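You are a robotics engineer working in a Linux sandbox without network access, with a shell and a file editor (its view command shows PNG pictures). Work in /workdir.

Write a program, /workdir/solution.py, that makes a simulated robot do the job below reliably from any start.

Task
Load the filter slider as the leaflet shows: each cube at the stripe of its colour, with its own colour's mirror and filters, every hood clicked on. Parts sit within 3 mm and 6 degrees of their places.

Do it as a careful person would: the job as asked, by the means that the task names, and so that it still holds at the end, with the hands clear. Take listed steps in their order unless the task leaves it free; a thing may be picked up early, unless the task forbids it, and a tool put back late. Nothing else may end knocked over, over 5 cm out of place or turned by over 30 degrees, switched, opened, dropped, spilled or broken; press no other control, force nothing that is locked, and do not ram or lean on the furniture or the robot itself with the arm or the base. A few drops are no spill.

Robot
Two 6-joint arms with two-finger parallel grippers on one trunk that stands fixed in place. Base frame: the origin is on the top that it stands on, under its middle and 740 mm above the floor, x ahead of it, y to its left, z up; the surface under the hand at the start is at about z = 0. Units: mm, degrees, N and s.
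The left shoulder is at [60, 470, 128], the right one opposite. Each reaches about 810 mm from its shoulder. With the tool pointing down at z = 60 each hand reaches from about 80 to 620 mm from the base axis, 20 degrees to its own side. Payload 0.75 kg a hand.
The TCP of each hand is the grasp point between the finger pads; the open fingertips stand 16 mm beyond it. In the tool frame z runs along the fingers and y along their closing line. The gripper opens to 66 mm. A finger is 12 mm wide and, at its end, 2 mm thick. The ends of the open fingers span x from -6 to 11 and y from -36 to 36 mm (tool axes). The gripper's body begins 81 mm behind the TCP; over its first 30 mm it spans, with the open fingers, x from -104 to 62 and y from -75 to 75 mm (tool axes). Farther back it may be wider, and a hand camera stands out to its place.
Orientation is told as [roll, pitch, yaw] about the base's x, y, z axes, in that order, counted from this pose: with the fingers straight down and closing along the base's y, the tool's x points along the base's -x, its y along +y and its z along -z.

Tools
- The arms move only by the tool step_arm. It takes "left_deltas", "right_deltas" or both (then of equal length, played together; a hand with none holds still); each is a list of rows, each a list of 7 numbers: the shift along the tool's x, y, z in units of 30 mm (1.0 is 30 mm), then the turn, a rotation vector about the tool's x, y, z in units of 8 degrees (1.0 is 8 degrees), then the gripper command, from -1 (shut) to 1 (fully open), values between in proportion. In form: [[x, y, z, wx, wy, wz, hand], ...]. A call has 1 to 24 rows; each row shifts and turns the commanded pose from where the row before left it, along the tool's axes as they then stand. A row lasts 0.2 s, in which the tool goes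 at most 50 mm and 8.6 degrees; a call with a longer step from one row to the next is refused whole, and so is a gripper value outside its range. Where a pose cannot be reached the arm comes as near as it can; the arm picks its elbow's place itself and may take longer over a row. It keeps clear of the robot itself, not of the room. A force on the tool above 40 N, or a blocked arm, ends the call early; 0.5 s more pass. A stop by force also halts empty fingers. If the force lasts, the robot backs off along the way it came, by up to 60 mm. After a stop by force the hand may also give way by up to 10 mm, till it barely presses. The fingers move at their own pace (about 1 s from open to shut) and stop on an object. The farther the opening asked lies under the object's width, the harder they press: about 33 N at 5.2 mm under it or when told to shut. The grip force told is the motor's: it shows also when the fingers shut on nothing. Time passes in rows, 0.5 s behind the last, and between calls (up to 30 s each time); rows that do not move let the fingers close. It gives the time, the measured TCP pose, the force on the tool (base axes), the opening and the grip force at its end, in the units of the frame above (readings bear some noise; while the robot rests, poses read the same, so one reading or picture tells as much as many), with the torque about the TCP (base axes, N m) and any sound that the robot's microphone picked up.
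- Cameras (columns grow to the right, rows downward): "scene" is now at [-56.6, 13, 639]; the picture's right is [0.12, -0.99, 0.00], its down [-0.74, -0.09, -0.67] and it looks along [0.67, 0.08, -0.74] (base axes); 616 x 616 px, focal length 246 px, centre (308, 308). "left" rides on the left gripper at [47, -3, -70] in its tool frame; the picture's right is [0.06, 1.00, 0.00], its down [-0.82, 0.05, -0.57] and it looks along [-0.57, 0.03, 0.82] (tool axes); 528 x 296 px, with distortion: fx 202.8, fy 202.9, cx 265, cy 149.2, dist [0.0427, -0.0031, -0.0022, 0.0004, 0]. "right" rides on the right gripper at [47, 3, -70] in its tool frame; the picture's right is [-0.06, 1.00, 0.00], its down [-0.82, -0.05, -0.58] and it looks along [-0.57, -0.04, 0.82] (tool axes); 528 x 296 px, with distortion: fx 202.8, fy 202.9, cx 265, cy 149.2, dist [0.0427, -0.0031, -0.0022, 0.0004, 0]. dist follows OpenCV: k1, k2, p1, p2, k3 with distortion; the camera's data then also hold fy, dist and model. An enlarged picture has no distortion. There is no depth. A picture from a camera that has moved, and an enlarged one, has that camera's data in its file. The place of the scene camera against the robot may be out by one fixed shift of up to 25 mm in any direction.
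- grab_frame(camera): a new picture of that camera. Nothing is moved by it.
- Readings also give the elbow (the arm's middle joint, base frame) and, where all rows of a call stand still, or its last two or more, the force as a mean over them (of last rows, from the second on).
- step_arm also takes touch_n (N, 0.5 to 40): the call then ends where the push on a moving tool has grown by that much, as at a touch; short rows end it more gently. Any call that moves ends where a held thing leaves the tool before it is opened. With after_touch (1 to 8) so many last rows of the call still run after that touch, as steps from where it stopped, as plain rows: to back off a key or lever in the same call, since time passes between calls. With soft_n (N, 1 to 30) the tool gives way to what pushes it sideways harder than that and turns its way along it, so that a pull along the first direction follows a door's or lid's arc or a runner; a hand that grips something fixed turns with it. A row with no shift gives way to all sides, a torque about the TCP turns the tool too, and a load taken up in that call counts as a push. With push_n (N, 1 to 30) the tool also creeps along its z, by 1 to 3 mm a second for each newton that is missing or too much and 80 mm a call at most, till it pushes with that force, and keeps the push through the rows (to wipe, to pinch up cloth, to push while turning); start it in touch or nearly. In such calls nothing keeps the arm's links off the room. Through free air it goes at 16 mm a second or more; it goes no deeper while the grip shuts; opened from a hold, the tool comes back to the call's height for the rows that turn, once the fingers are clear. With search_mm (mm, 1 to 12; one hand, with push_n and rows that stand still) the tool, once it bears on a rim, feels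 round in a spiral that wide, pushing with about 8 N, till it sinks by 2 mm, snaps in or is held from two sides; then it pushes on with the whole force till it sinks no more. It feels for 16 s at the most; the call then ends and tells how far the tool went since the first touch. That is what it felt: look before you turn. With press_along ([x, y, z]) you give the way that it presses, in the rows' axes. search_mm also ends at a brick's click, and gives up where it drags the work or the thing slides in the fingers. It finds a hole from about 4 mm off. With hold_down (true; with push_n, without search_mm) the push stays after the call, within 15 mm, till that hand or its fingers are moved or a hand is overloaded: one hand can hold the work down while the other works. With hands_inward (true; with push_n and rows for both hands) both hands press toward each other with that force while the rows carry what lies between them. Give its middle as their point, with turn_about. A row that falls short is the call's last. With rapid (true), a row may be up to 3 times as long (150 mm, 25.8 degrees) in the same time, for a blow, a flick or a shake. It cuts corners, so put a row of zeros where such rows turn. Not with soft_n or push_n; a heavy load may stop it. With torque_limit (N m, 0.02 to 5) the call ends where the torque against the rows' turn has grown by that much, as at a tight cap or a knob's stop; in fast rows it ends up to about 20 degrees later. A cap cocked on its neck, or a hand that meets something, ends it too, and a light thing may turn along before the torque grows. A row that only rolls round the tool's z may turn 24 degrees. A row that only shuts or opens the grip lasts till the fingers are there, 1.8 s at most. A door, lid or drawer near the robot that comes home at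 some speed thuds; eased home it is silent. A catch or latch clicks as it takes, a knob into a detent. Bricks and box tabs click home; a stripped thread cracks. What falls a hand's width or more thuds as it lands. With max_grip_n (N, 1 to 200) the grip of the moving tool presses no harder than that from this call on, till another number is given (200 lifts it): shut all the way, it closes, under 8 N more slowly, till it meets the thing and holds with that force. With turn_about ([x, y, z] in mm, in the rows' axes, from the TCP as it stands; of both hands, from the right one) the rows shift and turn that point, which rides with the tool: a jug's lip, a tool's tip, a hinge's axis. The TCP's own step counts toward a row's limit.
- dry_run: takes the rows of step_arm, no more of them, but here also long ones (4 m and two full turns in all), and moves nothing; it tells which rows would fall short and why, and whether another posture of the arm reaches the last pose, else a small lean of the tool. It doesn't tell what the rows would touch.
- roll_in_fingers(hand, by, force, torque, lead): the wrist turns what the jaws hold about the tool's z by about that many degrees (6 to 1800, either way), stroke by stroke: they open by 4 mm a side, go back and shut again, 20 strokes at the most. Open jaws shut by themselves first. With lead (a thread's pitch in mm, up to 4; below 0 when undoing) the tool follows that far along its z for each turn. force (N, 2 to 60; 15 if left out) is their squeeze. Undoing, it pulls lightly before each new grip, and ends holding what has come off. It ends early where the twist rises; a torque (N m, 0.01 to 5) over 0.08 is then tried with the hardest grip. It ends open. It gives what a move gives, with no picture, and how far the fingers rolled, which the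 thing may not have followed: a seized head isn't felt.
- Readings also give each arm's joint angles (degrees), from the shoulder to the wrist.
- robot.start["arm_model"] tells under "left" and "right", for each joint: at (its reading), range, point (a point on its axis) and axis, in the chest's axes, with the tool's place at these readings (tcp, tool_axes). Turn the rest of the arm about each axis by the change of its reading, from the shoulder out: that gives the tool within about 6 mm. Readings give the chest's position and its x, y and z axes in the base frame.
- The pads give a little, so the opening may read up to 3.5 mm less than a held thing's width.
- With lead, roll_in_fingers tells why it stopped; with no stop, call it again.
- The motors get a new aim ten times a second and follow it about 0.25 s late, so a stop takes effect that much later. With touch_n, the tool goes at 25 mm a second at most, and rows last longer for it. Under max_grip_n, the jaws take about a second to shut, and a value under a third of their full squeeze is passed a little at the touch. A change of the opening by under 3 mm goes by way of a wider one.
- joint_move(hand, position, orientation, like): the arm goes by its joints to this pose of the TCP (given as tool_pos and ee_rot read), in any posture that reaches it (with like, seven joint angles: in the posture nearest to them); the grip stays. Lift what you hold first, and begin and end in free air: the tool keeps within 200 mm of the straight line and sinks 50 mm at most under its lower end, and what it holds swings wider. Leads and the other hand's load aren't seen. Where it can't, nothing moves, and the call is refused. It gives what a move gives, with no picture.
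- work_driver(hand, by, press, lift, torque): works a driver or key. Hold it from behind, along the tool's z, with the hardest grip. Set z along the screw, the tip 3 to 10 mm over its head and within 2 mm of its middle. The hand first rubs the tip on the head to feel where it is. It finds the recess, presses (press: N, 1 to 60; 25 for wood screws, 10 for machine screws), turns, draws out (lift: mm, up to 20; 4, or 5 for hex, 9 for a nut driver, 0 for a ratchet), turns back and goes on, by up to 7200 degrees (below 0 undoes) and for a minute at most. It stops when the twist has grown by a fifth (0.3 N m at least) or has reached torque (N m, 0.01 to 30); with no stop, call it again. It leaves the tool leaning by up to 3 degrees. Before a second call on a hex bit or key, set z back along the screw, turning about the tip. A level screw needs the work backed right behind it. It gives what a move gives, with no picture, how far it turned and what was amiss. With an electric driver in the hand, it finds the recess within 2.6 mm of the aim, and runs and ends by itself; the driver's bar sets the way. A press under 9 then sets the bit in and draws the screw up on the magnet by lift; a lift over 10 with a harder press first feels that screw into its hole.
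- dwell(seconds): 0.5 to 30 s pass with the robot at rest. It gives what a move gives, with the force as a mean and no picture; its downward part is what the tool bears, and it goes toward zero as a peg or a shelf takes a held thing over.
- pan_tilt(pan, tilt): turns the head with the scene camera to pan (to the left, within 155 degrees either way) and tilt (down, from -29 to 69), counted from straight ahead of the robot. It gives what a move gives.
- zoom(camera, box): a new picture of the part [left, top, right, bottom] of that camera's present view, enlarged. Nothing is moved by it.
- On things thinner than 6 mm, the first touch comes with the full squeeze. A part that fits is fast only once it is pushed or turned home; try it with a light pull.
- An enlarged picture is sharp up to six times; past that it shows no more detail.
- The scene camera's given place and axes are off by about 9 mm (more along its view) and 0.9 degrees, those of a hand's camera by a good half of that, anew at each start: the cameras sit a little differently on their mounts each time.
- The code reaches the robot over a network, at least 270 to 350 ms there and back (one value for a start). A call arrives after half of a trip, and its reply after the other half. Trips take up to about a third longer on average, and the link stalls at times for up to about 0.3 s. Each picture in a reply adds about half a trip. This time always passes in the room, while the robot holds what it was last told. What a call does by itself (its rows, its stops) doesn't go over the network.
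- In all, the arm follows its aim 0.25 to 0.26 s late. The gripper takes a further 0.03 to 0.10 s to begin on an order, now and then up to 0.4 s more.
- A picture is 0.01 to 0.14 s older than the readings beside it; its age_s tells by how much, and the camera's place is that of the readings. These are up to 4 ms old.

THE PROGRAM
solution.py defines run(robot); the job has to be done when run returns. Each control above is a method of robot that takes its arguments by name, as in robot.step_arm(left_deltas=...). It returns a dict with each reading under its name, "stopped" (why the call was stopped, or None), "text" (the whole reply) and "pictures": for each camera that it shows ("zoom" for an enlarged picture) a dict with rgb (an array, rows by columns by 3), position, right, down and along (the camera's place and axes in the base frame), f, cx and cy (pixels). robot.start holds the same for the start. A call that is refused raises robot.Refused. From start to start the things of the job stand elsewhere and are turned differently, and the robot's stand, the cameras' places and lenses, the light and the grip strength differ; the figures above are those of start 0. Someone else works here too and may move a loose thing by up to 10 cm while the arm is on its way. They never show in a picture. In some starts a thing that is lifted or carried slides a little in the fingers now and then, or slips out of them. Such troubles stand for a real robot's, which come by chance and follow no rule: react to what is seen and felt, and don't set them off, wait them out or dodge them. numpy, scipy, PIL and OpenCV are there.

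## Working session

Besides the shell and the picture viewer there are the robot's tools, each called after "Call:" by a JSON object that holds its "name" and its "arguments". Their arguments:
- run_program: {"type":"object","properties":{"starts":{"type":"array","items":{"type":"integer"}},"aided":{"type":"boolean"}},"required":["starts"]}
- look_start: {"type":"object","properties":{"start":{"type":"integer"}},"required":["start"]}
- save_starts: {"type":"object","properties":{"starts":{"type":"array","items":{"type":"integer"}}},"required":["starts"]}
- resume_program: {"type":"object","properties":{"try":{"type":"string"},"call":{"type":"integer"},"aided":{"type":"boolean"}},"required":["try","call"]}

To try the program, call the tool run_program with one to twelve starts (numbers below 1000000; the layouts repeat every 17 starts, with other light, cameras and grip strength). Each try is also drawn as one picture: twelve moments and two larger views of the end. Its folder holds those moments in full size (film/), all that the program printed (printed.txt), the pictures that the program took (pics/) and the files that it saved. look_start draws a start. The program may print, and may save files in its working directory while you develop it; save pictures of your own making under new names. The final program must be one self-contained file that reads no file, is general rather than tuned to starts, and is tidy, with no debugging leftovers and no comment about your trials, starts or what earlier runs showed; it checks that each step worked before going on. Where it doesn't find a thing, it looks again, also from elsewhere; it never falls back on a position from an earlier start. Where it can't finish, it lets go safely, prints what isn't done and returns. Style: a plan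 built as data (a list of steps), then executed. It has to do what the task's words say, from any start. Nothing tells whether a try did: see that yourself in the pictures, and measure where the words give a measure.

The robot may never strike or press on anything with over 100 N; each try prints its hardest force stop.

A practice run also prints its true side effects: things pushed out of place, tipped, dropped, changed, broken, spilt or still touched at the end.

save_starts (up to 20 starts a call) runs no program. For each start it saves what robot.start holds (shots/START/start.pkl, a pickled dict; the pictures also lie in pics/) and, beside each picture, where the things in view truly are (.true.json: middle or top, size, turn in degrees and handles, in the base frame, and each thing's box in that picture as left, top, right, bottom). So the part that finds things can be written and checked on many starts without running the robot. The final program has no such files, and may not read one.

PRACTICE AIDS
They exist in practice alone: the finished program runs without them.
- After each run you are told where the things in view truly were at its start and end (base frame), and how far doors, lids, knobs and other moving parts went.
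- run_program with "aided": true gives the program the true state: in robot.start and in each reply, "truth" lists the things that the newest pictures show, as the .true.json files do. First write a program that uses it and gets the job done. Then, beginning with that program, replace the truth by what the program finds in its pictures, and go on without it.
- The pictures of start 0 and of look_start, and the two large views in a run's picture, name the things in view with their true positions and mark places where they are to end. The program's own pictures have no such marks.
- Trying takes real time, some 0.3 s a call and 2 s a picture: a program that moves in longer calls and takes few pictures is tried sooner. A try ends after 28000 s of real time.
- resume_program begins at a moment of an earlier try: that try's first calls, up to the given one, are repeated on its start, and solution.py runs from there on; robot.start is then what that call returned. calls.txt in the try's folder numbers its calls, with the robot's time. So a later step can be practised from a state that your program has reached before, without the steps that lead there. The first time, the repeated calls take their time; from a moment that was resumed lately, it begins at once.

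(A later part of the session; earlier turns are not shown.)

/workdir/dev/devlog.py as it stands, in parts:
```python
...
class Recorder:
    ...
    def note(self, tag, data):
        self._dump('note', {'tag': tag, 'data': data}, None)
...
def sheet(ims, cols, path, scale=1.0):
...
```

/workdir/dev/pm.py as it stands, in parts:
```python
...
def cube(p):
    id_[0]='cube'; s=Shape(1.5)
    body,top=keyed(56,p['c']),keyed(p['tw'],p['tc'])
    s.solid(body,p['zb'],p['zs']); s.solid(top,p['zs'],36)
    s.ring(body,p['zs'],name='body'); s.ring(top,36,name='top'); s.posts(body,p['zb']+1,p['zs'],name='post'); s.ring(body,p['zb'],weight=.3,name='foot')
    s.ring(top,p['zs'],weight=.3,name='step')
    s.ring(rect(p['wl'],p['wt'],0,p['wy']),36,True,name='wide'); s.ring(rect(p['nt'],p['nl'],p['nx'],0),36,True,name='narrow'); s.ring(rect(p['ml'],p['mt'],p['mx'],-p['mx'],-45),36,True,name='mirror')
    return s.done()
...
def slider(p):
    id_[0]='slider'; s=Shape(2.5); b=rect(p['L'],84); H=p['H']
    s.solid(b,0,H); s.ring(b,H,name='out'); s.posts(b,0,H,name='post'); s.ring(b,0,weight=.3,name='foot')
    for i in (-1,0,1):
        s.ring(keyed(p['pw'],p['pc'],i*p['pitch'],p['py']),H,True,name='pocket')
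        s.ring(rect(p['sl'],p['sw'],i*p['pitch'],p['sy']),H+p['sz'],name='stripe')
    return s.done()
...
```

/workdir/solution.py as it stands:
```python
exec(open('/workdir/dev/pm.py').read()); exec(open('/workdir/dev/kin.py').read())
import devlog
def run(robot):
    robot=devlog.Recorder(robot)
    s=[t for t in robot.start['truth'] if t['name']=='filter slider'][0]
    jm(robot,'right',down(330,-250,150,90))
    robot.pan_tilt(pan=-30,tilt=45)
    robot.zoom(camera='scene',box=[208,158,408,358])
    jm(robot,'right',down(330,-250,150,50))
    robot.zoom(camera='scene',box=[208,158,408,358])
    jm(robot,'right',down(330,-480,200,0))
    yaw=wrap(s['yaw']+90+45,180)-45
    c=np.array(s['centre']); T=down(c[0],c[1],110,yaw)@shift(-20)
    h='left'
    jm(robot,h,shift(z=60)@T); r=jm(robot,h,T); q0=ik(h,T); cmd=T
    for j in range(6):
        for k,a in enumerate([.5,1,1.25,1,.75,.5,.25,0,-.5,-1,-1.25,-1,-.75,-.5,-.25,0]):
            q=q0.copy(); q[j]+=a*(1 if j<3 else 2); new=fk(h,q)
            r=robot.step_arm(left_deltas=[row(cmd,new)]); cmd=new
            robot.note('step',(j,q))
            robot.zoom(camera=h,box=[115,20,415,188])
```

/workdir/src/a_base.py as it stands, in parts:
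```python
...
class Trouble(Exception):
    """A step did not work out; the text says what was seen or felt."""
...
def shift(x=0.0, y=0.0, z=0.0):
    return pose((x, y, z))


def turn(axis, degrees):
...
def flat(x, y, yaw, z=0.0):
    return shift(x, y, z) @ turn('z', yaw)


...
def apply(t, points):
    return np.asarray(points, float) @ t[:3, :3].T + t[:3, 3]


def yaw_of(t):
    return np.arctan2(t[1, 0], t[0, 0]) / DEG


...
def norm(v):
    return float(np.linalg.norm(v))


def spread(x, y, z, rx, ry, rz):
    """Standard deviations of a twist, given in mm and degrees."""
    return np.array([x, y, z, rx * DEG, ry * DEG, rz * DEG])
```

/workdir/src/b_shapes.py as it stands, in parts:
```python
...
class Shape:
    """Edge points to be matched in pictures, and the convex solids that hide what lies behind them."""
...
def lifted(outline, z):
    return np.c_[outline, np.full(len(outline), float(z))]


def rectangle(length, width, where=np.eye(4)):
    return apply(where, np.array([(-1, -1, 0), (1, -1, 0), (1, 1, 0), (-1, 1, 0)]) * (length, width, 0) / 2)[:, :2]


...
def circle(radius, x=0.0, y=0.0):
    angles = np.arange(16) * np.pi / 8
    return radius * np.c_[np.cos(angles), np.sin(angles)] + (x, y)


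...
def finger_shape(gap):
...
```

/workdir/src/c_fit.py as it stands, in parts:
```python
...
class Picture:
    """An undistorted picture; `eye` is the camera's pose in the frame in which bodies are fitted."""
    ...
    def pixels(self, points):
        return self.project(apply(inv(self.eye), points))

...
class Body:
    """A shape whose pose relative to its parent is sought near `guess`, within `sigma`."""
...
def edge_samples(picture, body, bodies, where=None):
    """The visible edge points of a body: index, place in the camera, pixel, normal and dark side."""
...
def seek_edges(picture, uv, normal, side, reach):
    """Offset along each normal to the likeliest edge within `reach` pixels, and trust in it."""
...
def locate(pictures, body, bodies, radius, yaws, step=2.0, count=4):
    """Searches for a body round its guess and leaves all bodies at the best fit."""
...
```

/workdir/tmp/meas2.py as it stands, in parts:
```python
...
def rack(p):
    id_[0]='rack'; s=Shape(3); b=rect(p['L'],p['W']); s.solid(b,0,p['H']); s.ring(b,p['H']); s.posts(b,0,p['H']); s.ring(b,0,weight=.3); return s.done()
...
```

```bash
cd /workdir; cat > src/d_arm.py <<'E'
# ---------------------------------------------------------------- arms

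SHOULDERS = {'left': np.array([60.0, 470.0, 128.0]), 'right': np.array([60.0, -470.0, 128.0])}
JOINT_RANGE = np.array([(-135, -98, 24, -100, 14, -166), (135, 66, 172, 100, 120, 166)])
TIP = shift(4.3, 0, 14.1)
DOWN = turn('y', 180)
WRIST = inv(shift(z=199.7) @ TIP)
UPPER_ARM, FOREARM, ELBOW_BEND = np.hypot(60, 300), 300.0, np.arctan2(60, 300)
STRETCH = 596.0


def forward(side, q):
    """The pose of the fingertips' middle at these joint angles."""
    return (pose(SHOULDERS[side]) @ turn('z', q[0]) @ turn('y', q[1]) @ shift(60, 0, 300) @ turn('y', q[2])
            @ shift(z=FOREARM) @ turn('z', q[3]) @ turn('y', q[4]) @ turn('z', q[5]) @ inv(WRIST))


def wrist_from(side, tip):
    return (tip @ WRIST)[:3, 3] - SHOULDERS[side]


def inverse(side, tip):
    """The joint angles that bring the fingertips to a pose, or as near as the arm's length allows."""
    wrist = wrist_from(side, tip)
    bend = np.arccos(np.clip((wrist @ wrist - UPPER_ARM ** 2 - FOREARM ** 2) / (2 * UPPER_ARM * FOREARM), -1, 1))
    lean = (np.arctan2(norm(wrist[:2]), wrist[2]) - ELBOW_BEND
            - np.arctan2(FOREARM * np.sin(bend), UPPER_ARM + FOREARM * np.cos(bend)))
    q = np.array([np.arctan2(wrist[1], wrist[0]), lean, bend + ELBOW_BEND]) / DEG
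    r = (turn('z', q[0]) @ turn('y', q[1] + q[2])).T @ tip
    return np.r_[q, np.arctan2([r[1, 2], norm(r[:2, 2]), r[2, 1]], [r[0, 2], r[2, 2], -r[2, 0]]) / DEG]


def reachable(side, tip, stretch=STRETCH):
    q = inverse(side, tip)
    return norm(wrist_from(side, tip)) <= stretch and bool(((q > JOINT_RANGE[0]) & (q < JOINT_RANGE[1])).all())


def leaned(side, tip):
    """The pose itself or, where that is too far, one with the hand leaning back toward the shoulder."""
    outward = tip[:2, 3] - SHOULDERS[side][:2]
    axis = np.array([outward[1], -outward[0], 0.0]) / norm(outward)
    for degrees in range(40):
        out = pose(tip[:3, 3], Rotation.from_rotvec(axis * degrees * DEG).as_matrix() @ tip[:3, :3])
        if norm(wrist_from(side, out)) <= STRETCH:
            break
    return out


def between(side, start, goal, shares):
    """Poses on a straight line of the fingertips, turned as if the joints ran evenly."""
    first, last = inverse(side, start), inverse(side, goal)
    poses = [pose(start[:3, 3] + s * (goal[:3, 3] - start[:3, 3]), forward(side, first + s * (last - first))[:3, :3])
             for s in shares]
    return [tip if s == 1 else leaned(side, tip) for s, tip in zip(shares, poses)]


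def jacobian_of(function, x, step=1e-3):
    base = function(x)
    return np.column_stack([(function(x + step * unit) - base) / step for unit in np.eye(len(x))])


def sag_and_friction(q):
    """How far gravity holds each joint off its aim, and half the play in which friction holds it still."""
    fore = np.sin((q[1] + q[2]) * DEG)
    out = UPPER_ARM * np.sin(q[1] * DEG + ELBOW_BEND) + FOREARM * fore
    sag = np.array([0, -0.0022 * out, -0.45 * fore, 0, 0, 0])
    return sag, np.array([0.17, 0.08 + 0.0012 * abs(out), 0.38, 0.15, 0.22, 0.27])


class Arm:
    """One arm: what it was told, what it reads, and how its readings differ from the truth."""

    def __init__(self, robot, side):
        self.robot, self.side = robot, side
        self.offsets = np.zeros(6)
        self.heading = np.zeros(6)
        self.bias = np.zeros(6)
        self.aim = None
        self.opening = 66.0
        self.read(robot.start)
        self.lens = Picture(robot.start['pictures'][side])
        self.told_mount = inv(forward(side, self.joints)) @ self.lens.told
        self.mount = self.told_mount

    @property
    def pose(self):
        return forward(self.side, self.joints + self.offsets)

    def read(self, reply):
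        rot = Rotation.from_euler('xyz', reply[self.side + '_ee_rot'], degrees=True).as_matrix() @ DOWN[:3, :3]
        self.joints = inverse(self.side, pose(reply[self.side + '_tool_pos'], rot) @ TIP)
        self.gap = reply[self.side + '_finger_gap']
        self.reply = reply

    def tcp(self, q):
        return forward(self.side, q) @ inv(TIP)

    def anchor(self, rise=0.0):
        """Gives the arm an absolute aim; all later rows count from it."""
        joints = inverse(self.side, shift(z=rise) @ forward(self.side, self.joints))
        self.aim, self.bias = joints + sag_and_friction(joints)[0], np.zeros(6)
        tcp = self.tcp(self.aim)
        angles = Rotation.from_matrix(tcp[:3, :3] @ DOWN[:3, :3]).as_euler('xyz', degrees=True)
        self.read(self.robot.joint_move(hand=self.side, position=tcp[:3, 3].tolist(), orientation=angles.tolist()))

    def send(self, aims):
        """Plays joint aims as rows, split where a step is longer than a row may be."""
        rows = []
        for aim in aims:
            whole = log(inv(self.tcp(self.aim)) @ self.tcp(aim))
            count = int(max(norm(whole[:3]) / 44, norm(whole[3:]) / DEG / 7.6)) + 1
            for q in np.linspace(self.aim, aim, count + 1)[1:]:
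                step = log(inv(self.tcp(self.aim)) @ self.tcp(q))
                rows.append([*(step[:3] / 30), *(step[3:] / DEG / 8), self.opening / 33 - 1])
                self.aim = q
        for part in np.array_split(rows, (len(rows) + 23) // 24):
            self.read(self.robot.step_arm(**{self.side + '_deltas': part.tolist()}))
            if self.reply['stopped']:
                self.aim, self.bias = self.joints + sag_and_friction(self.joints)[0], np.zeros(6)
                raise Trouble(f"the {self.side} arm was stopped: {self.reply['stopped']}")

    def follow(self, path, free=True):
        """Runs through true joint angles, aiming past each by what sag and friction will hold back."""
        before, heading, aims = self.joints, self.heading, []
        last = before
        for q in np.array(path) - self.offsets:
            moving = np.abs(q - last) > 0.04
            heading = np.where(moving, np.sign(q - last), heading)
            last = np.where(moving, q, last)
            sag, friction = sag_and_friction(q)
            aims.append(q + sag + friction * heading + self.bias)
        self.send(aims)
        self.heading = heading
        if free:
            sag, friction = sag_and_friction(self.joints)
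            lag = self.aim - self.joints - sag
            stuck = (np.abs(self.joints - before) < 0.05) & (len(path) < 3)
            self.heading = np.where(stuck, np.clip((lag - self.bias) / friction, -1, 1), heading)
            self.bias = np.clip(lag - friction * self.heading, -1.5, 1.5)

    def move(self, goal, pace=36.0, free=True):
        """Moves the fingertips along a straight line, at most `pace` mm a row, easing in and out."""
        start = self.pose
        swing = np.abs(inverse(self.side, goal) - inverse(self.side, start))
        angle = max(norm(log(inv(start) @ goal)[3:]) / DEG, swing[5] - swing[0])
        count = int(1.4 * max(norm(goal[:3, 3] - start[:3, 3]) / pace, angle / 7.0)) + 2
        even = np.arange(1, count + 1) / count
        shares = np.r_[(even - 0.4 * np.sin(2 * np.pi * even) / (2 * np.pi))[:-1], 1.0]
        self.follow([inverse(self.side, tip) for tip in between(self.side, start, goal, shares)], free)

    def settle(self, goal, tolerance, tool=np.eye(4), tries=6):
        """Corrects until the frame `tool`, which rides with the hand, is within `tolerance` of `goal`.

        The wrist's joints run more finely than the arm's, so they work alone where that is enough.
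        """
        def miss(q):
            return log(inv(goal) @ forward(self.side, q) @ tool) / tolerance

        for _ in range(tries):
            q = self.joints + self.offsets
            error = miss(q)
            if np.abs(error).max() <= 1:
                return True
            slope = jacobian_of(miss, q)
            step = np.r_[np.zeros(3), np.linalg.lstsq(slope[:, 3:], -error, rcond=None)[0]]
            if np.abs(error + slope @ step).max() > 0.8:
                step = np.linalg.solve(slope.T @ slope + np.diag([4.0, 4.0, 4.0, 0.5, 0.5, 0.1]), -slope.T @ error)
            self.follow([q + np.where(np.abs(step) > 0.04, step, 0.0)])
        return np.abs(miss(self.joints + self.offsets)).max() <= 1

    def grip(self, opening):
        self.opening = opening
        self.send([self.aim])

    def picture(self, points=None, box=None):
        """An enlarged picture from the hand's camera, of a box or of the surroundings of these points."""
        self.lens.eye = self.pose @ self.mount
        picture = enlarged(self.robot, self.side, box or box_round(self.lens, points))
        self.joints = inverse(self.side, picture.told @ inv(self.told_mount))
        picture.eye = self.pose @ self.mount
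        return picture

    def find_fingers(self):
        """Measures where the camera sits against the fingertips; tells whether they showed clearly."""
        self.grip(30.0)
        self.grip(30.0)
        picture = self.picture(box=[155, 80, 375, 203])
        picture.eye = self.told_mount
        bodies = [Body(finger_shape(self.gap), shift(z=z), spread(4, 4, 4, 0.7, 0.7, 0.7)) for z in range(-12, 13, 4)]
        for body in bodies:
            locate([picture], body, [body], 16, [0], 1.2, 3)
        best = max(bodies, key=lambda body: body.found)
        self.mount = inv(best.pose) @ self.told_mount
        return best.share > 0.7


def enlarged(robot, camera, box):
    return Picture(robot.zoom(camera=camera, box=[float(v) for v in box])['pictures']['zoom'])


def box_round(lens, points):
    """The smallest sharp box of the camera's own proportions that shows the points."""
    uv = np.clip(lens.pixels(points), 0, lens.size)
    size = lens.size * np.clip((np.ptp(uv, axis=0) / lens.size).max(), 1 / 6, 1.0)
    corner = np.clip((uv.min(0) + uv.max(0) - size) / 2, 0, lens.size - size)
    return np.r_[corner, corner + size]
E
cat > src/e_world.py <<'E'
# ---------------------------------------------------------------- the things and where they are

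SIZES = {'slider': (266, 84, 26), 'rack': (182, 134, 49), 'cube': (56, 56, CUBE_TOP), 'hood': (56, 56, KNOB_TOP),
         **{kind: (*size, OPTIC_TOP) for kind, size in OPTICS.items()}}
PLAY = {'cube': spread(0.6, 0.6, 0.4, 0.5, 0.5, 1.2), 'hood': spread(0.6, 0.6, 0.6, 0.7, 0.7, 1.2),
        **{kind: spread(0.6, 0.6, 0.5, 1.5, 1.2, 1.5) for kind in OPTICS}}
GRIP_PLAY = spread(1.2, 0.5, 1.5, 2.0, 3.0, 1.2)
SIGHTING_NOISE = spread(0.7, 0.7, 0.9, 0.4, 0.4, 0.4)


class Thing:
    """A part on the table (no parent), in a seat of another part, or in a hand."""

    def __init__(self, kind, colour=None, local=None, parent=None):
        self.kind, self.colour, self.local, self.parent = kind, colour, local, parent

    def __str__(self):
        return f'{self.colour} {self.kind}' if self.colour else self.kind

    @property
    def pose(self):
        return self.local if self.parent is None else self.parent.pose @ self.local

    @property
    def root(self):
        return self.parent.root if isinstance(self.parent, Thing) else self

    def corners(self, margin=0.0, where=None):
        length, width, height = SIZES[self.kind]
        outline = rectangle(length + 2 * margin, width + 2 * margin)
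        return apply(self.pose if where is None else where, np.r_[lifted(outline, 0), lifted(outline, height)])


class World:
    """The things and the arms, with a Kalman filter over the arms' joint offsets and the things' places."""

    def __init__(self, robot):
        self.robot = robot
        self.arms = {side: Arm(robot, side) for side in SHOULDERS}
        self.things = []
        self.walls = []
        self.rows = {arm: np.arange(6) + 6 * k for k, arm in enumerate(self.arms.values())}
        self.doubt = np.eye(12) * 1.8 ** 2

    def put(self, thing, where, mm, degrees):
        """Notes that a thing stands loose on the table, about at this pose."""
        if thing not in self.rows:
            self.rows[thing] = len(self.doubt) + np.arange(3)
            self.doubt = np.pad(self.doubt, (0, 3))
        if thing not in self.things:
            self.things.append(thing)
        thing.parent, thing.local = None, flat(where[0, 3], where[1, 3], yaw_of(where))
        rows = self.rows[thing]
        self.doubt[rows] = self.doubt[:, rows] = 0.0
        self.doubt[rows, rows] = np.array([mm, mm, degrees]) ** 2.0

    def children(self, parent):
        return [thing for thing in self.things if thing.parent is parent]

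    def held(self, arm):
        return next(iter(self.children(arm)), None)

    def whole(self, thing, without=None):
        """The shape of a thing together with all that sits in it."""
        shape = Shape()
        shape.add(SHAPES[thing.kind], np.eye(4))
        for child in self.children(thing):
            if child is not without:
                shape.add(self.whole(child, without), child.local)
        return shape

    def linearised(self, arm, root):
        """The filter's rows that bear on how an arm sees a thing, and how that view changes with them."""
        def view(x):
            return inv(forward(arm.side, arm.joints + arm.offsets + x[:6])) @ shift(*x[6:8]) @ root.pose @ turn('z', x[8])

        back = inv(view(np.zeros(9)))
        return np.r_[self.rows[arm], self.rows[root]], jacobian_of(lambda x: log(back @ view(x)), np.zeros(9))

    def learn(self, arm, root, seen):
        """Takes in that a thing on the table was seen at this pose."""
        miss = log(inv(root.pose) @ seen)
        for moved in (False, True):
            if moved:
                self.put(root, root.pose, 30, 20)
            rows, slope = self.linearised(arm, root)
            expected = slope @ self.doubt[np.ix_(rows, rows)] @ slope.T + np.diag(SIGHTING_NOISE ** 2)
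            if miss @ np.linalg.solve(expected, miss) < 25:
                break
        gain = self.doubt[:, rows] @ slope.T @ np.linalg.inv(expected)
        self.doubt = self.doubt - gain @ expected @ gain.T
        change = gain @ miss
        for owner, own in self.rows.items():
            if isinstance(owner, Arm):
                owner.offsets = owner.offsets + change[own]
            elif owner.parent is None:
                owner.local = shift(*change[own[:2]]) @ owner.local @ turn('z', change[own[2]])

    def see(self, arm, thing, points=None, guess=None):
        """Pictures a thing with the hand's camera and returns its pose, in the frame of the arm's pose.

        What the hand holds is fitted in the same picture. With a `guess` from a moment ago no search is made.
        """
        root, held = thing.root, self.held(arm)
        self.doubt[self.rows[arm], self.rows[arm]] += 0.08 ** 2
        rows, slope = self.linearised(arm, root)
        sigma = np.sqrt(np.diag(slope @ self.doubt[np.ix_(rows, rows)] @ slope.T) + 4 * SIGHTING_NOISE ** 2)
        radius = min(8 + 2.5 * sigma[:2].max(), 45.0)
        picture = arm.picture(thing.corners(radius) if points is None else points)
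        inner = inv(root.pose) @ thing.pose
        base = Body(self.whole(root), root.pose if guess is None else guess @ inv(inner), sigma)
        others = [Body(finger_shape(arm.gap), arm.pose, matched=False, margin=1.5)]
        others += [Body(self.whole(other), other.pose, matched=False, margin=3.0) for other in self.things
                   if other.parent is None and other is not root and norm((other.pose - thing.pose)[:2, 3]) < 220]
        load = [Body(SHAPES[held.kind], held.pose, GRIP_PLAY)] if held else []
        if load:
            fit([picture], load + others[:1], (2.5, 1.5, 1.0, 0.6))
            others.append(Body(load[0].shape, load[0].pose, matched=False, margin=2.0))
        if guess is None:
            swing = 2.5 * sigma[5] / DEG
            locate([picture], base, [base] + others, radius, np.arange(-int(swing / 3), int(swing / 3) + 1) * 3.0)
        body = base
        if thing is not root:
            base.shape = self.whole(root, thing)
            body = Body(self.whole(thing), inner, PLAY[thing.kind], base)
        bodies = list(dict.fromkeys([base, body])) + load + (others[:-1] if load else others)
        fit([picture], bodies, (1.5, 1.0, 0.7, 0.5, 0.4, 0.3))
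        if body.share < 0.4:
            raise Trouble(f'the {thing} does not show where it was expected')
        in_hand = inv(arm.pose) @ body.pose
        if load:
            held.local = inv(arm.pose) @ load[0].pose
        self.learn(arm, root, base.pose)
        return arm.pose @ in_hand
E
cat > dev/build.py <<'E'
import sys,glob
src='\n\n'.join(open(f).read().rstrip('\n')+'\n' for f in sorted(glob.glob('/workdir/src/*.py')))
for f in sys.argv[1:]: src+='\n\n'+open(f).read()
open('/workdir/solution.py','w').write(src)
E
cat > dev/hooks.py <<'E'
# ---- dev hooks
import sys as _sys; _sys.path.insert(0,'/workdir/dev')
import devlog as _dl, os as _os
np.set_printoptions(precision=2,suppress=True,linewidth=200)
_last={}; _n=[0]
_fit0=fit
def fit(pictures,bodies,*a,**k):
    _fit0(pictures,bodies,*a,**k); _last['fit']=(pictures[0],bodies)
def _draw(pic,bodies,scale=1.5,text=''):
    im=cv2.resize(pic.rgb,None,fx=scale,fy=scale,interpolation=cv2.INTER_CUBIC)
    for b in bodies:
        if not b.matched: continue
        i,l,uv,n,side=edge_samples(pic,b,bodies)
        if not len(i): continue
        off,tr=seek_edges(pic,uv,n,side,3)
        for p,o,t in zip(uv,off,tr):
            cv2.circle(im,tuple(np.rint(((p+.5)*scale-.5)*16).astype(int)),16,(255,255,0) if t>.25 and abs(o)<1.1 else (255,0,255),-1,cv2.LINE_AA,4)
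    for c,w in (((0,0,0),3),((255,255,255),1)): cv2.putText(im,text,(4,16),0,.5,c,w,cv2.LINE_AA)
    return im
def _save(tag):
    if 'fit' not in _last: return
    _os.makedirs('ov',exist_ok=True); _n[0]+=1; pic,bodies=_last['fit']
    t='%d %s '%(_n[0],tag)+' '.join('%d/%d'%(b.found,b.seen) for b in bodies if b.matched)
    cv2.imwrite('ov/%03d.jpg'%_n[0],_draw(pic,bodies,text=t)[...,::-1],[cv2.IMWRITE_JPEG_QUALITY,88]); return t
def _tw(T): e=log(T); return np.r_[e[:3],e[3:]/DEG]
def _wrap(cls,name):
    f0=getattr(cls,name)
    def f(self,*a,**k):
        try: return f0(self,*a,**k)
        finally: print('   ',_save(name+' '+' '.join(str(x) for x in a if isinstance(x,Thing))))
    setattr(cls,name,f)
_wrap(World,'see'); _wrap(Arm,'find_fingers')
_send0=Arm.send
def _send(self,aims):
    b=self.joints.copy()
    try: _send0(self,aims)
    finally:
        self.robot.note('send',dict(side=self.side,aims=np.array(aims),before=b,after=self.joints.copy(),offsets=self.offsets.copy()))
        for l in self.reply['text'].split('\n'):
            if 'sound' in l or 'click' in l or 'heard' in l: print('    SOUND',l)
Arm.send=_send
def truth_world(world,truth,start_pic):
    """coarse map from the truth (aided runs only)"""
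    eye=Picture(start_pic); eye.eye=eye.told; rng=np.random.default_rng(0)
    get=lambda n:[t for t in truth if t['name']==n]
    P=lambda t:flat(t['centre'][0],t['centre'][1],t['yaw'])
    world.slider=Thing('slider'); world.put(world.slider,P(get('filter slider')[0])@shift(-13),5,1.5)
    for t in get('filter cube'): world.put(Thing('cube'),P(t),5,2)
    for t in get('light hood'): world.put(Thing('hood'),P(t),5,2)
    op=[t for t in truth if t['name'] in OPTICS]; c=np.mean([t['centre'] for t in op],0)
    world.rack=Thing('rack'); world.put(world.rack,flat(c[0],c[1],op[0]['yaw']),5,1.5)
    cols=['green','blue','red','red','blue','blue','green','red','green']
    for t in op:
        l=apply(inv(world.rack.pose),t['centre']); k=int(np.argmin([norm(p[:2,3]-l[:2]) for p in RACK_PLACES]))
        world.things.append(Thing(t['name'],cols[k],RACK_PLACES[k],world.rack))
E
cat > dev/exp1.py <<'E'
def travel(arm,goal,z=135):
    a=arm.pose
    if a[2,3]<z-5: arm.move(leaned(arm.side,shift(z=z-a[2,3])@a))
    top=leaned(arm.side,shift(z=max(0,z-goal[2,3]))@goal)
    arm.move(top)
    if goal[2,3]<z-5: arm.move(leaned(arm.side,goal))
def state(arm,tag,goal=None,tool=np.eye(4)):
    r=arm.reply; s=arm.side
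    print(' ',tag,'t',r['time'],'gap',arm.gap,'F',r[s+'_force'],'' if goal is None else _tw(inv(goal)@arm.pose@tool))
def pick(w,arm,thing,grasp,opening,above):
    arm.opening=opening
    travel(arm,shift(z=above+55)@thing.pose@grasp@shift(20))
    seen=w.see(arm,thing,None if thing.parent is None else thing.corners(45))
    arm.move(leaned(arm.side,shift(z=above+14)@seen@grasp@shift(5))); state(arm,'over',shift(z=above+14)@seen@grasp@shift(5))
    seen=w.see(arm,thing,thing.corners(8,seen),seen); print('  seen vs map',_tw(inv(thing.pose)@seen),'offsets',arm.offsets)
    arm.move(shift(z=above)@seen@grasp,10); ok=arm.settle(shift(z=above)@seen@grasp,spread(1,1,2.5,1.2,1.2,1)); state(arm,'near',shift(z=above)@seen@grasp)
    arm.move(seen@grasp,8); state(arm,'down',seen@grasp); arm.settle(seen@grasp,spread(1.2,.8,1.2,1.2,1.2,1)); state(arm,'down2',seen@grasp)
    arm.picture(thing.corners(8,seen))
    arm.grip(0); state(arm,'shut',seen@grasp)
    arm.picture(thing.corners(8,seen))
    local=inv(arm.pose)@seen; 
    e=log(inv(grasp)@inv(local)); local=inv(grasp@exp(e*[1,0,1,1,1,0])); thing.parent,thing.local=arm,local
    arm.move(leaned(arm.side,shift(z=45)@arm.pose),10,free=False); state(arm,'lifted')
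    pic=arm.picture(thing.corners(6)); b=Body(SHAPES[thing.kind],thing.pose,GRIP_PLAY); fit([pic],[b,Body(finger_shape(arm.gap),arm.pose,matched=False,margin=1.5)]); print(_save('held'),_tw(inv(thing.pose)@b.pose))
    thing.local=inv(arm.pose)@b.pose
def insert(w,arm,thing,host,seat,depth,release,press=0.5):
    travel(arm,shift(z=depth+40)@host.pose@seat@inv(thing.local))
    seen=w.see(arm,host,np.r_[thing.corners(3),thing.corners(40,host.pose@seat)])
    g=lambda up:seen@seat@shift(z=up)
    arm.move(leaned(arm.side,g(depth+16)@inv(thing.local))); state(arm,'over',g(depth+16),thing.local)
    for k in range(3):
        was=thing.local; seen=w.see(arm,host,np.r_[thing.corners(3),thing.corners(14,g(0))[:4]+(0,0,depth)],seen); print('   held change',_tw(inv(was)@thing.local))
        if k==0: arm.move(g(depth+4)@inv(thing.local),6)
        state(arm,'hover',g(depth+4),thing.local); t0=arm.reply['time']
        ok=arm.settle(g(depth+4),spread(.4,.4,1.8,1,1,.6),thing.local,10); state(arm,'settled %s'%ok,g(depth+4),thing.local)
        if k and t0==arm.reply['time']: break
    arm.move(g(depth-5)@inv(thing.local),2,free=False); state(arm,'entered',g(depth-5),thing.local)
    was=thing.local; seen=w.see(arm,host,np.r_[thing.corners(3),thing.corners(14,g(0))[:4]+(0,0,depth)],seen); print('   held change',_tw(inv(was)@thing.local)); state(arm,'entered',g(depth-5),thing.local)
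    if _tw(inv(g(depth))@thing.pose)[2]>-1.5: print('BLOCKED'); arm.move(leaned(arm.side,g(depth+20)@inv(thing.local)),8); return False
    arm.move(g(-press)@inv(thing.local),3,free=False); state(arm,'down',g(0),thing.local)
    arm.picture(thing.corners(14))
    arm.grip(release); state(arm,'open',g(0),thing.local)
    thing.parent,thing.local=host,seat
    arm.move(leaned(arm.side,shift(z=50)@arm.pose),10); arm.move(arm.pose@shift(20))
    a=w.see(arm,thing,thing.corners(20)); bs=_last['fit'][1]; print('  seat',_tw(inv(seat)@bs[1].local))
    return True
def options(arm,thing,dest,grasps):
    out=[]
    for g in grasps:
        ps=[thing.pose@g,dest@g,shift(z=35)@dest@g]
        if all(reachable(arm.side,p) for p in ps): out.append((max(abs(inverse(arm.side,p)[5]) for p in ps),g))
    return sorted(out,key=lambda o:o[0])
def run(robot):
    robot=_dl.Recorder(robot); w=World(robot); truth_world(w,robot.start['truth'],robot.start['pictures']['scene'])
    L,R=w.arms['left'],w.arms['right']
    for a in (L,R):
        a.anchor(max(0,280-a.pose[2,3])); a.move(shift(300,SHOULDERS[a.side][1],270)@DOWN); print(a.find_fingers(),_tw(inv(a.told_mount)@a.mount))
    cubes=[t for t in w.things if t.kind=='cube']; hoods=[t for t in w.things if t.kind=='hood']
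    k=int(np.argmin([max(norm((w.slider.pose@p)[:2,3]-SHOULDERS[s][:2]) for s in SHOULDERS) for p in POCKETS])); cube=min(cubes,key=lambda c:abs(norm(c.pose[:2,3]-SHOULDERS['right'][:2])-300))
    g=options(R,cube,w.slider.pose@POCKETS[k],[turn('z',y)@shift(z=16)@DOWN for y in (0,90,180,270)])[0][1]
    print('CUBE'); pick(w,R,cube,g,66,22)
    for i in range(3):
        if insert(w,R,cube,w.slider,POCKETS[k],8,66): break
    travel(R,shift(300,-470,200)@DOWN)
    for kind in OPTICS:
        o=[t for t in w.things if t.kind==kind][0]
        g=options(L,o,cube.pose@SLOTS[kind],[turn('z',y)@shift(z=34)@DOWN for y in (0,180)])[0][1]
        print(kind); pick(w,L,o,g,22,14)
        for i in range(3):
            if insert(w,L,o,cube,SLOTS[kind],30,11): break
        else: return
    travel(L,shift(300,470,200)@DOWN)
    hood=min(hoods,key=lambda c:norm(c.pose[:2,3]-SHOULDERS['right'][:2]))
    g=options(R,hood,cube.pose@HOOD_SEAT,[turn('z',y)@shift(z=9)@DOWN for y in (0,90,180,270)])[0][1]
    print('HOOD'); pick(w,R,hood,g,66,22)
    for i in range(3):
        if insert(w,R,hood,cube,HOOD_SEAT,21,66,4): break
    travel(R,shift(300,-470,200)@DOWN)
E
python dev/build.py dev/hooks.py dev/exp1.py; python -c "
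exec(open('solution.py').read())
T=shift(300,100,50)@turn('z',40)@DOWN@turn('y',10); q=inverse('left',T); print(q,log(inv(T)@forward('left',q)))
"
```

```text
[-51.65  21.42  93.32 -11.01  65.37 -87.04] [ 0. -0.  0.  0.  0.  0.]
```

Call:
{"name": "run_program", "arguments": {"starts": [2,3], "aided": true}}

```text
start 2: the program ran to its end; ended at 416 s after 320 calls; force stops 0; side effects: fs narrow blue is still touched; picture: runs/007_start2/film.png
truly, at the start (base frame, mm): filter slider middle [252.0, 0.0, 13.0], turned -178.0 degrees; filter cube middle [229.0, -263.0, 18.0], turned 156.0 degrees; mirror middle [185.0, 298.0, 27.0], turned -82.0 degrees; narrow filter middle [241.0, 246.0, 27.0], turned -82.0 degrees; wide filter middle [233.0, 305.0, 27.0], turned -82.0 degrees; filter cube middle [214.0, -427.0, 18.0], turned -68.0 degrees; mirror middle [289.0, 252.0, 27.0], turned -82.0 degrees; narrow filter middle [177.0, 358.0, 27.0], turned -82.0 degrees; wide filter middle [272.0, 371.0, 27.0], turned -82.0 degrees; filter cube middle [126.0, -153.0, 18.0], turned -125.0 degrees; mirror middle [224.0, 364.0, 27.0], turned -82.0 degrees; narrow filter middle [280.0, 312.0, 27.0], turned -82.0 degrees; wide filter middle [194.0, 239.0, 27.0], turned -82.0 degrees; light hood middle [281.0, -172.0, 19.0], turned 4.0 degrees; light hood middle [351.0, -274.0, 19.0], turned -125.0 degrees; light hood middle [495.0, -340.0, 19.0], turned -88.0 degrees
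truly, at the end (base frame, mm): filter slider middle [252.0, -1.0, 13.0], turned -178.0 degrees; filter cube middle [229.0, -263.0, 18.0], turned 156.0 degrees; mirror middle [184.0, -6.0, 37.0], turned 137.0 degrees; narrow filter middle [209.0, -9.0, 84.0], turned -89.0 degrees; wide filter middle [233.0, 305.0, 27.0], turned -82.0 degrees; filter cube middle [214.0, -427.0, 18.0], turned -68.0 degrees; mirror middle [289.0, 253.0, 27.0], turned -82.0 degrees; narrow filter middle [177.0, 358.0, 27.0], turned -82.0 degrees; wide filter middle [272.0, 371.0, 27.0], turned -82.0 degrees; filter cube middle [188.0, -10.0, 27.0], turned -178.0 degrees; mirror middle [224.0, 364.0, 27.0], turned -82.0 degrees; narrow filter middle [280.0, 312.0, 27.0], turned -82.0 degrees; wide filter middle [194.0, 239.0, 27.0], turned -82.0 degrees; light hood middle [281.0, -172.0, 19.0], turned 4.0 degrees; light hood middle [351.0, -274.0, 19.0], turned -125.0 degrees; light hood middle [495.0, -340.0, 19.0], turned -88.0 degrees
e cube 35/44 69/89 77/100
   held change [-0.46 -0.22  0.3  -0.37  0.39  0.39]
  entered t 322.9 gap 4.7 F [4.7, -14.7, 3.9] [-0.84 -0.19  4.31 -0.22  0.7  -0.15]
BLOCKED
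    44 see cube 223/239 224/310 86/124
  over t 332.1 gap 4.7 F [0.7, -1.6, 4.9] [-0.29 -0.18  3.27  0.39 -0.27 -0.7 ]
    45 see cube 76/82 102/164 101/125
   held change [-0.32  0.01  0.18  0.07  0.3   0.15]
  hover t 334.7 gap 4.7 F [0.8, -2.6, 3.3] [ 0.45 -0.04 -0.11 -0.02 -0.27  0.24]
  settled False t 345.3 gap 4.7 F [-0.2, -3.1, 3.6] [-1.08 -1.94  0.22 -0.37  0.25 -0.36]
    46 see cube 52/60 68/119 84/125
   held change [-0.72 -0.01  0.36 -0.27  0.71  0.23]
  hover t 345.3 gap 4.7 F [-0.2, -3.1, 3.6] [-0.26 -1.7  -1.09 -0.5   1.23 -0.34]
  settled True t 351.4 gap 4.7 F [1.9, -6.6, -4.6] [ 0.3  -0.26 -0.39 -0.33  0.74  0.26]
    47 see cube 55/68 69/128 90/125
   held change [ 0.15  0.06 -0.09  0.51 -0.13 -0.32]
  hover t 351.4 gap 4.7 F [1.9, -6.6, -4.6] [ 0.7   0.58 -0.22  0.39  0.57  0.04]
  settled False t 363.0 gap 4.7 F [1.7, -3.7, 4.3] [ 0.59  0.6   0.25 -0.13  0.36 -0.01]
  entered t 365.4 gap 4.7 F [4.5, -14.9, 6.1] [ 0.91  0.77  5.9   0.22 -0.56 -0.11]
    48 see cube 53/63 82/122 69/106
   held change [-0.23 -0.17  0.17  0.19  0.18  0.34]
  entered t 365.4 gap 4.7 F [4.5, -14.9, 6.1] [ 1.39  0.83  5.78  0.67 -0.29  0.12]
BLOCKED
    49 see cube 205/228 230/320 90/125
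  over t 374.9 gap 4.7 F [0.7, -3.1, 3.6] [-0.39 -0.83 -0.35  0.03  0.47 -0.22]
    50 see cube 69/79 96/158 91/125
   held change [-0.08 -0.03  0.07 -0.2   0.07 -0.23]
  hover t 377.4 gap 4.7 F [1.3, -3.5, 3.5] [ 0.56 -1.85 -1.11 -0.23 -0.19  0.06]
  settled False t 388.3 gap 4.7 F [-0.4, 3.5, -6.4] [ 0.06 -0.41  1.89 -0.04 -0.31  0.17]
    51 see cube 59/70 83/140 93/125
   held change [ 0.1  -0.02 -0.07  0.09 -0.08 -0.5 ]
  hover t 388.3 gap 4.7 F [-0.4, 3.5, -6.4] [ 0.87  0.28  1.9   0.18 -0.39 -0.39]
  settled True t 399.6 gap 4.7 F [-1.5, 3.8, 2.2] [ 0.3   0.02 -1.24 -0.04 -0.2  -0.39]
    52 see cube 52/64 76/120 90/125
   held change [ 0.3  -0.06 -0.14 -0.19 -0.3   0.15]
  hover t 399.6 gap 4.7 F [-1.5, 3.8, 2.2] [ 1.03  0.62 -1.47 -0.3  -0.52 -0.23]
  settled False t 410.9 gap 4.7 F [2.1, -4.8, -3.8] [ 0.83  0.39  0.9  -0.04 -0.4  -0.19]
  entered t 413.3 gap 4.7 F [2.4, -6.3, 14.9] [ 1.27  0.56  5.39  0.14 -0.71  0.41]
    53 see cube 54/66 85/126 73/103
   held change [-0.34 -0.21  0.15  0.17  0.4   0.18]
  entered t 413.3 gap 4.7 F [2.4, -6.3, 14.9] [ 1.46  0.64  5.62  0.34 -0.34  0.77]
BLOCKED

start 3: the program crashed; ended at 185 s after 141 calls; force stops 0; side effects: fs cube red is still touched; picture: runs/007_start3/film.png
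truly, at the start (base frame, mm): filter slider middle [222.0, 9.0, 13.0], turned -60.0 degrees; filter cube middle [186.0, -336.0, 18.0], turned 15.0 degrees; mirror middle [280.0, 255.0, 27.0], turned -59.0 degrees; narrow filter middle [352.0, 228.0, 27.0], turned -59.0 degrees; wide filter middle [321.0, 280.0, 27.0], turned -59.0 degrees; filter cube middle [291.0, -384.0, 18.0], turned 156.0 degrees; mirror middle [393.0, 253.0, 27.0], turned -59.0 degrees; narrow filter middle [249.0, 307.0, 27.0], turned -59.0 degrees; wide filter middle [331.0, 356.0, 27.0], turned -59.0 degrees; filter cube middle [205.0, -190.0, 18.0], turned 179.0 degrees; mirror middle [290.0, 331.0, 27.0], turned -59.0 degrees; narrow filter middle [362.0, 304.0, 27.0], turned -59.0 degrees; wide filter middle [310.0, 204.0, 27.0], turned -59.0 degrees; light hood middle [415.0, -174.0, 19.0], turned -155.0 degrees; light hood middle [387.0, -318.0, 19.0], turned 124.0 degrees; light hood middle [518.0, -347.0, 19.0], turned -118.0 degrees
truly, at the end (base frame, mm): filter slider middle [222.0, 9.0, 13.0], turned -60.0 degrees; filter cube middle [186.0, -336.0, 18.0], turned 15.0 degrees; mirror middle [280.0, 255.0, 27.0], turned -59.0 degrees; narrow filter middle [352.0, 228.0, 27.0], turned -59.0 degrees; wide filter middle [321.0, 280.0, 27.0], turned -59.0 degrees; filter cube middle [291.0, -384.0, 18.0], turned 156.0 degrees; mirror middle [393.0, 253.0, 27.0], turned -59.0 degrees; narrow filter middle [249.0, 307.0, 27.0], turned -59.0 degrees; wide filter middle [331.0, 356.0, 27.0], turned -59.0 degrees; filter cube middle [302.0, -469.0, 205.0], turned -179.0 degrees; mirror middle [290.0, 331.0, 27.0], turned -59.0 degrees; narrow filter middle [362.0, 304.0, 27.0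], turned -59.0 degrees; wide filter middle [310.0, 204.0, 27.0], turned -59.0 degrees; light hood middle [415.0, -174.0, 19.0], turned -155.0 degrees; light hood middle [387.0, -318.0, 19.0], turned 124.0 degrees; light hood middle [518.0, -347.0, 19.0], turned -118.0 degrees
0 gap 55.2 F [0.2, 1.8, -6.9] [ 0.79 -0.77  1.48 -0.02 -0.29 -0.04]
    13 see slider 59/60 311/374
   held change [-0.01  0.02  0.01  0.05 -0.09 -0.02]
  hover t 112.0 gap 55.2 F [0.2, 1.8, -6.9] [ 1.31  0.24  1.62  0.26 -0.48 -0.04]
  settled True t 118.0 gap 55.2 F [1.2, 3.2, -6.0] [-0.35  0.08  1.17  0.21 -0.12 -0.16]
    14 see slider 79/83 311/374
   held change [ 0.03 -0.   -0.01  0.   -0.02  0.  ]
  hover t 118.0 gap 55.2 F [1.2, 3.2, -6.0] [ 0.89  1.25  1.35  0.34 -0.16 -0.09]
  settled False t 129.6 gap 55.2 F [1.2, 4.0, 0.1] [-0.26  0.82 -0.8   0.39  0.02 -0.17]
  entered t 131.9 gap 55.2 F [1.3, 4.3, 9.2] [-1.67  1.47  5.36  0.49  0.32  0.23]
    15 see slider 86/88 300/374
   held change [ 0.15  0.03  0.02  0.09 -0.42 -0.02]
  entered t 131.9 gap 55.2 F [1.3, 4.3, 9.2] [-0.45  2.34  5.42  0.67 -0.03  0.28]
BLOCKED
    16 see slider 84/84 336/374
  over t 141.8 gap 55.2 F [0.2, 1.0, 2.6] [-0.28  1.2   0.58 -0.12 -0.24  0.63]
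    17 see slider 66/67 323/374
   held change [ 0.03  0.02  0.01  0.07 -0.01 -0.04]
  hover t 144.2 gap 55.2 F [0.9, 1.9, 3.0] [-0.76 -0.46 -1.02  0.08  0.15 -0.21]
  settled False t 154.9 gap 55.2 F [0.8, 2.2, -8.8] [ 1.11 -1.47 -0.95 -0.25 -0.44  0.09]
    18 see slider 55/55 305/374
   held change [ 0.02  0.01  0.    0.04 -0.09 -0.03]
  hover t 154.9 gap 55.2 F [0.8, 2.2, -8.8] [ 1.13 -0.77 -0.07  0.04 -0.6   0.17]
  settled True t 159.9 gap 55.2 F [-2.1, -7.7, -0.1] [-0.17  0.06  0.02 -0.21  0.41  0.02]
    19 see slider 61/79 319/374
   held change [-0.02  0.02  0.02  0.01  0.06 -0.02]
  hover t 159.9 gap 55.2 F [-2.1, -7.7, -0.1] [ 0.62  0.73  0.17 -0.    0.43  0.02]
  settled False t 171.8 gap 55.2 F [1.5, 5.4, 3.0] [ 2.33 -4.13 -2.81 -0.88 -0.37 -0.09]
  entered t 174.0 gap 55.2 F [-1.9, -5.4, 2.8] [-0.43 -0.14  4.14  0.34 -0.02  0.01]
    20 see slider 64/64 293/374
   held change [ 0.09 -0.02 -0.01 -0.02 -0.13  0.01]
  entered t 174.0 gap 55.2 F [-1.9, -5.4, 2.8] [ 0.52  0.62  4.14  0.47 -0.16  0.11]
BLOCKED
Traceback (most recent call last):
  File "solution.py", line 929, in run
    g=options(L,o,cube.pose@SLOTS[kind],[turn('z',y)@shift(z=34)@DOWN for y in (0,180)])[0][1]
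      ~~~~~~~~~~~~~~~~~~~~~~~~~~~~~~~~~~~~~~~~~~~~~~~~~~~~~~~~~~~~~~~~~~~~~~~~~~~~~~~~~~^^^
IndexError: list index out of range
```

```bash
cd /workdir; head -75 runs/007_start2/printed.txt | cut -c1-150; python -c "
import sys; sys.path.insert(0,'dev'); import devlog,cv2,glob
fs=sorted(glob.glob('runs/007_start2/ov/*.jpg'))
ims=[cv2.imread(f)[...,::-1] for f in fs]
devlog.sheet([ims[i-1] for i in (1,3,4,5,6,7,10,11)],2,'tmp/a.png')
"
```

```text
    1 find_fingers  61/104
True [-5.22  0.34  6.91  0.24 -0.21 -0.32]
    2 find_fingers  90/90
True [  4.8   -3.35 -11.88   0.19   0.11   0.55]
CUBE
    3 see cube 392/410
  over t 31.3 gap 66.0 F [1.5, 0.5, 4.4] [-1.23  0.25 -0.27 -0.25  0.26  0.03]
    4 see cube 384/410
  seen vs map [ 0.13  0.08  0.25  0.14  0.04 -0.03] offsets [-0.06 -0.14  0.04  0.91  0.19 -0.4 ]
  near t 33.6 gap 66.0 F [0.3, -0.2, 4.4] [ 0.79  0.01 -0.23  0.17 -0.18  0.02]
  down t 35.5 gap 66.0 F [0.5, 0.9, 3.8] [-0.97  0.42  0.43 -0.22  0.05  0.17]
  down2 t 35.5 gap 66.0 F [0.5, 0.9, 3.8] [-0.97  0.42  0.43 -0.22  0.05  0.17]
  shut t 38.0 gap 55.5 F [-0.7, -0.9, 8.2] [-0.68  0.83  1.23 -0.22  0.06  0.18]
  lifted t 40.9 gap 55.5 F [0.1, 2.5, -9.2] 
5 held 340/378 [-0.12 -0.13  0.06 -0.13 -0.17  0.36]
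    6 see slider 239/255 341/382
  over t 50.8 gap 55.5 F [0.6, 1.4, 3.0] [-0.05 -0.59 -0.15  0.13 -0.39  0.17]
    7 see slider 144/153 326/378
   held change [ 0.07  0.13  0.11  0.1  -0.02 -0.03]
  hover t 53.1 gap 55.5 F [0.8, 1.0, 1.5] [-0.11  0.49  0.2   0.02  0.09  0.02]
  settled True t 54.2 gap 55.5 F [0.1, 1.1, 3.6] [ 0.18  0.28 -0.99  0.02  0.09  0.02]
    8 see slider 131/138 272/378
   held change [-0.02 -0.    0.01  0.02  0.05 -0.05]
  hover t 54.2 gap 55.5 F [0.1, 1.1, 3.6] [-0.75  0.3  -1.56  0.03  0.46 -0.13]
  settled False t 65.5 gap 55.5 F [0.5, 1.0, -5.7] [ 0.48 -1.31  1.79 -0.21 -0.01  0.51]
    9 see slider 137/147 302/378
   held change [ 0.01 -0.    0.01 -0.   -0.01  0.  ]
  hover t 65.5 gap 55.5 F [0.5, 1.0, -5.7] [-0.46 -1.07  2.44 -0.27 -0.15  0.57]
  settled True t 75.6 gap 55.5 F [0.5, 1.2, 1.3] [-0.25  0.07 -1.5  -0.12  0.02 -0.35]
  entered t 77.9 gap 55.5 F [-0.5, -0.6, 8.4] [-1.24 -0.15  5.28 -0.21  0.32 -0.16]
    10 see slider 127/137 278/378
   held change [-0.04 -0.04 -0.03 -0.06  0.04 -0.  ]
  entered t 77.9 gap 55.5 F [-0.5, -0.6, 8.4] [-2.28 -0.21  5.25 -0.18  0.56 -0.18]
BLOCKED
    11 see slider 252/268 336/378
  over t 87.8 gap 55.5 F [0.3, 1.1, 2.4] [-0.23  0.1  -0.11 -0.14 -0.02 -0.32]
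    12 see slider 149/153 333/378
   held change [ 0.1   0.14  0.11  0.1  -0.14  0.03]
  hover t 90.2 gap 55.5 F [0.4, -0.2, 3.1] [ 0.44  0.68 -0.36 -0.06  0.13 -0.08]
  settled True t 100.7 gap 55.5 F [0.8, 1.5, 2.6] [-0.36 -0.4  -1.26 -0.07  0.24  0.22]
    13 see slider 132/139 278/378
   held change [-0.06 -0.04 -0.   -0.    0.09 -0.06]
  hover t 100.7 gap 55.5 F [0.8, 1.5, 2.6] [-1.19 -0.35 -1.76 -0.14  0.62  0.11]
  settled True t 107.6 gap 55.5 F [1.9, 8.9, -5.4] [-0.24 -0.2   1.   -0.26 -0.19 -0.16]
    14 see slider 134/143 292/378
   held change [ 0.03 -0.02 -0.   -0.01 -0.01  0.01]
  hover t 107.6 gap 55.5 F [1.9, 8.9, -5.4] [-1.46 -0.17  1.67 -0.25 -0.36 -0.08]
  settled True t 115.7 gap 55.5 F [-0.4, -0.6, 1.1] [ 0.31 -0.29 -1.51 -0.28 -0.01 -0.23]
  entered t 118.0 gap 55.5 F [0.1, -1.6, 11.0] [-1.26 -1.15  5.76 -0.49  0.4   0.26]
    15 see slider 129/138 280/378
   held change [-0.01  0.03  0.    0.03  0.02 -0.01]
  entered t 118.0 gap 55.5 F [0.1, -1.6, 11.0] [-2.15 -1.32  5.37 -0.47  0.55  0.24]
BLOCKED
    16 see slider 242/261 338/380
  over t 128.0 gap 55.5 F [0.3, 1.0, 3.0] [-0.47 -0.13  0.11 -0.08 -0.    0.5 ]
    17 see slider 144/150 323/380
   held change [ 0.04  0.1   0.09  0.08 -0.09 -0.01]
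  hover t 130.4 gap 55.5 F [0.6, 0.7, 3.4] [ 0.23  0.23  0.13  0.01 -0.1   0.3 ]
  settled True t 130.4 gap 55.5 F [0.6, 0.7, 3.4] [ 0.23  0.23  0.13  0.01 -0.1   0.3 ]
    18 see slider 134/139 269/380
   held change [-0.02 -0.01  0.02  0.02  0.09 -0.02]
  hover t 130.4 gap 55.5 F [0.6, 0.7, 3.4] [-0.47  0.62 -1.36  0.23  0.25  0.26]
  settled True t 141.8 gap 55.5 F [1.0, 6.8, -5.4] [ 0.37  0.06  1.09  0.22 -0.24 -0.01]
    19 see slider 135/142 282/380
   held change [ 0.05  0.02 -0.01  0.01 -0.08  0.03]
  hover t 141.8 gap 55.5 F [1.0, 6.8, -5.4] [-0.91 -0.07  1.49  0.19 -0.32 -0.01]
  settled False t 153.2 gap 55.5 F [2.1, 4.1, -7.5] [-0.23 -0.78 -0.94 -0.05 -0.04  0.69]
  entered t 155.5 gap 55.5 F [0.1, 0.6, 2.0] [ 1.29  0.35  2.34 -0.12  0.06 -0.33]
    20 see slider 101/110 261/367
   held change [-0.01 -0.04 -0.02 -0.03 -0.02  0.02]
  entered t 155.5 gap 55.5 F [0.1, 0.6, 2.0] [ 0.32  0.09  1.95 -0.28  0.29 -0.29]
  down t 157.9 gap 55.5 F [-3.3, -9.7, 0.9] [ 0.9  -1.04  3.89 -0.2   0.09  0.15]
  open t 160.5 gap 66.2 F [-2.2, -7.2, -0.6] [ 0.96 -0.69  3.9  -0.1  -0.01  0.26]
    21 see cube 185/217 301/392
  seat [-0.21 -0.61  0.62 -0.13  0.19 -0.06]
```

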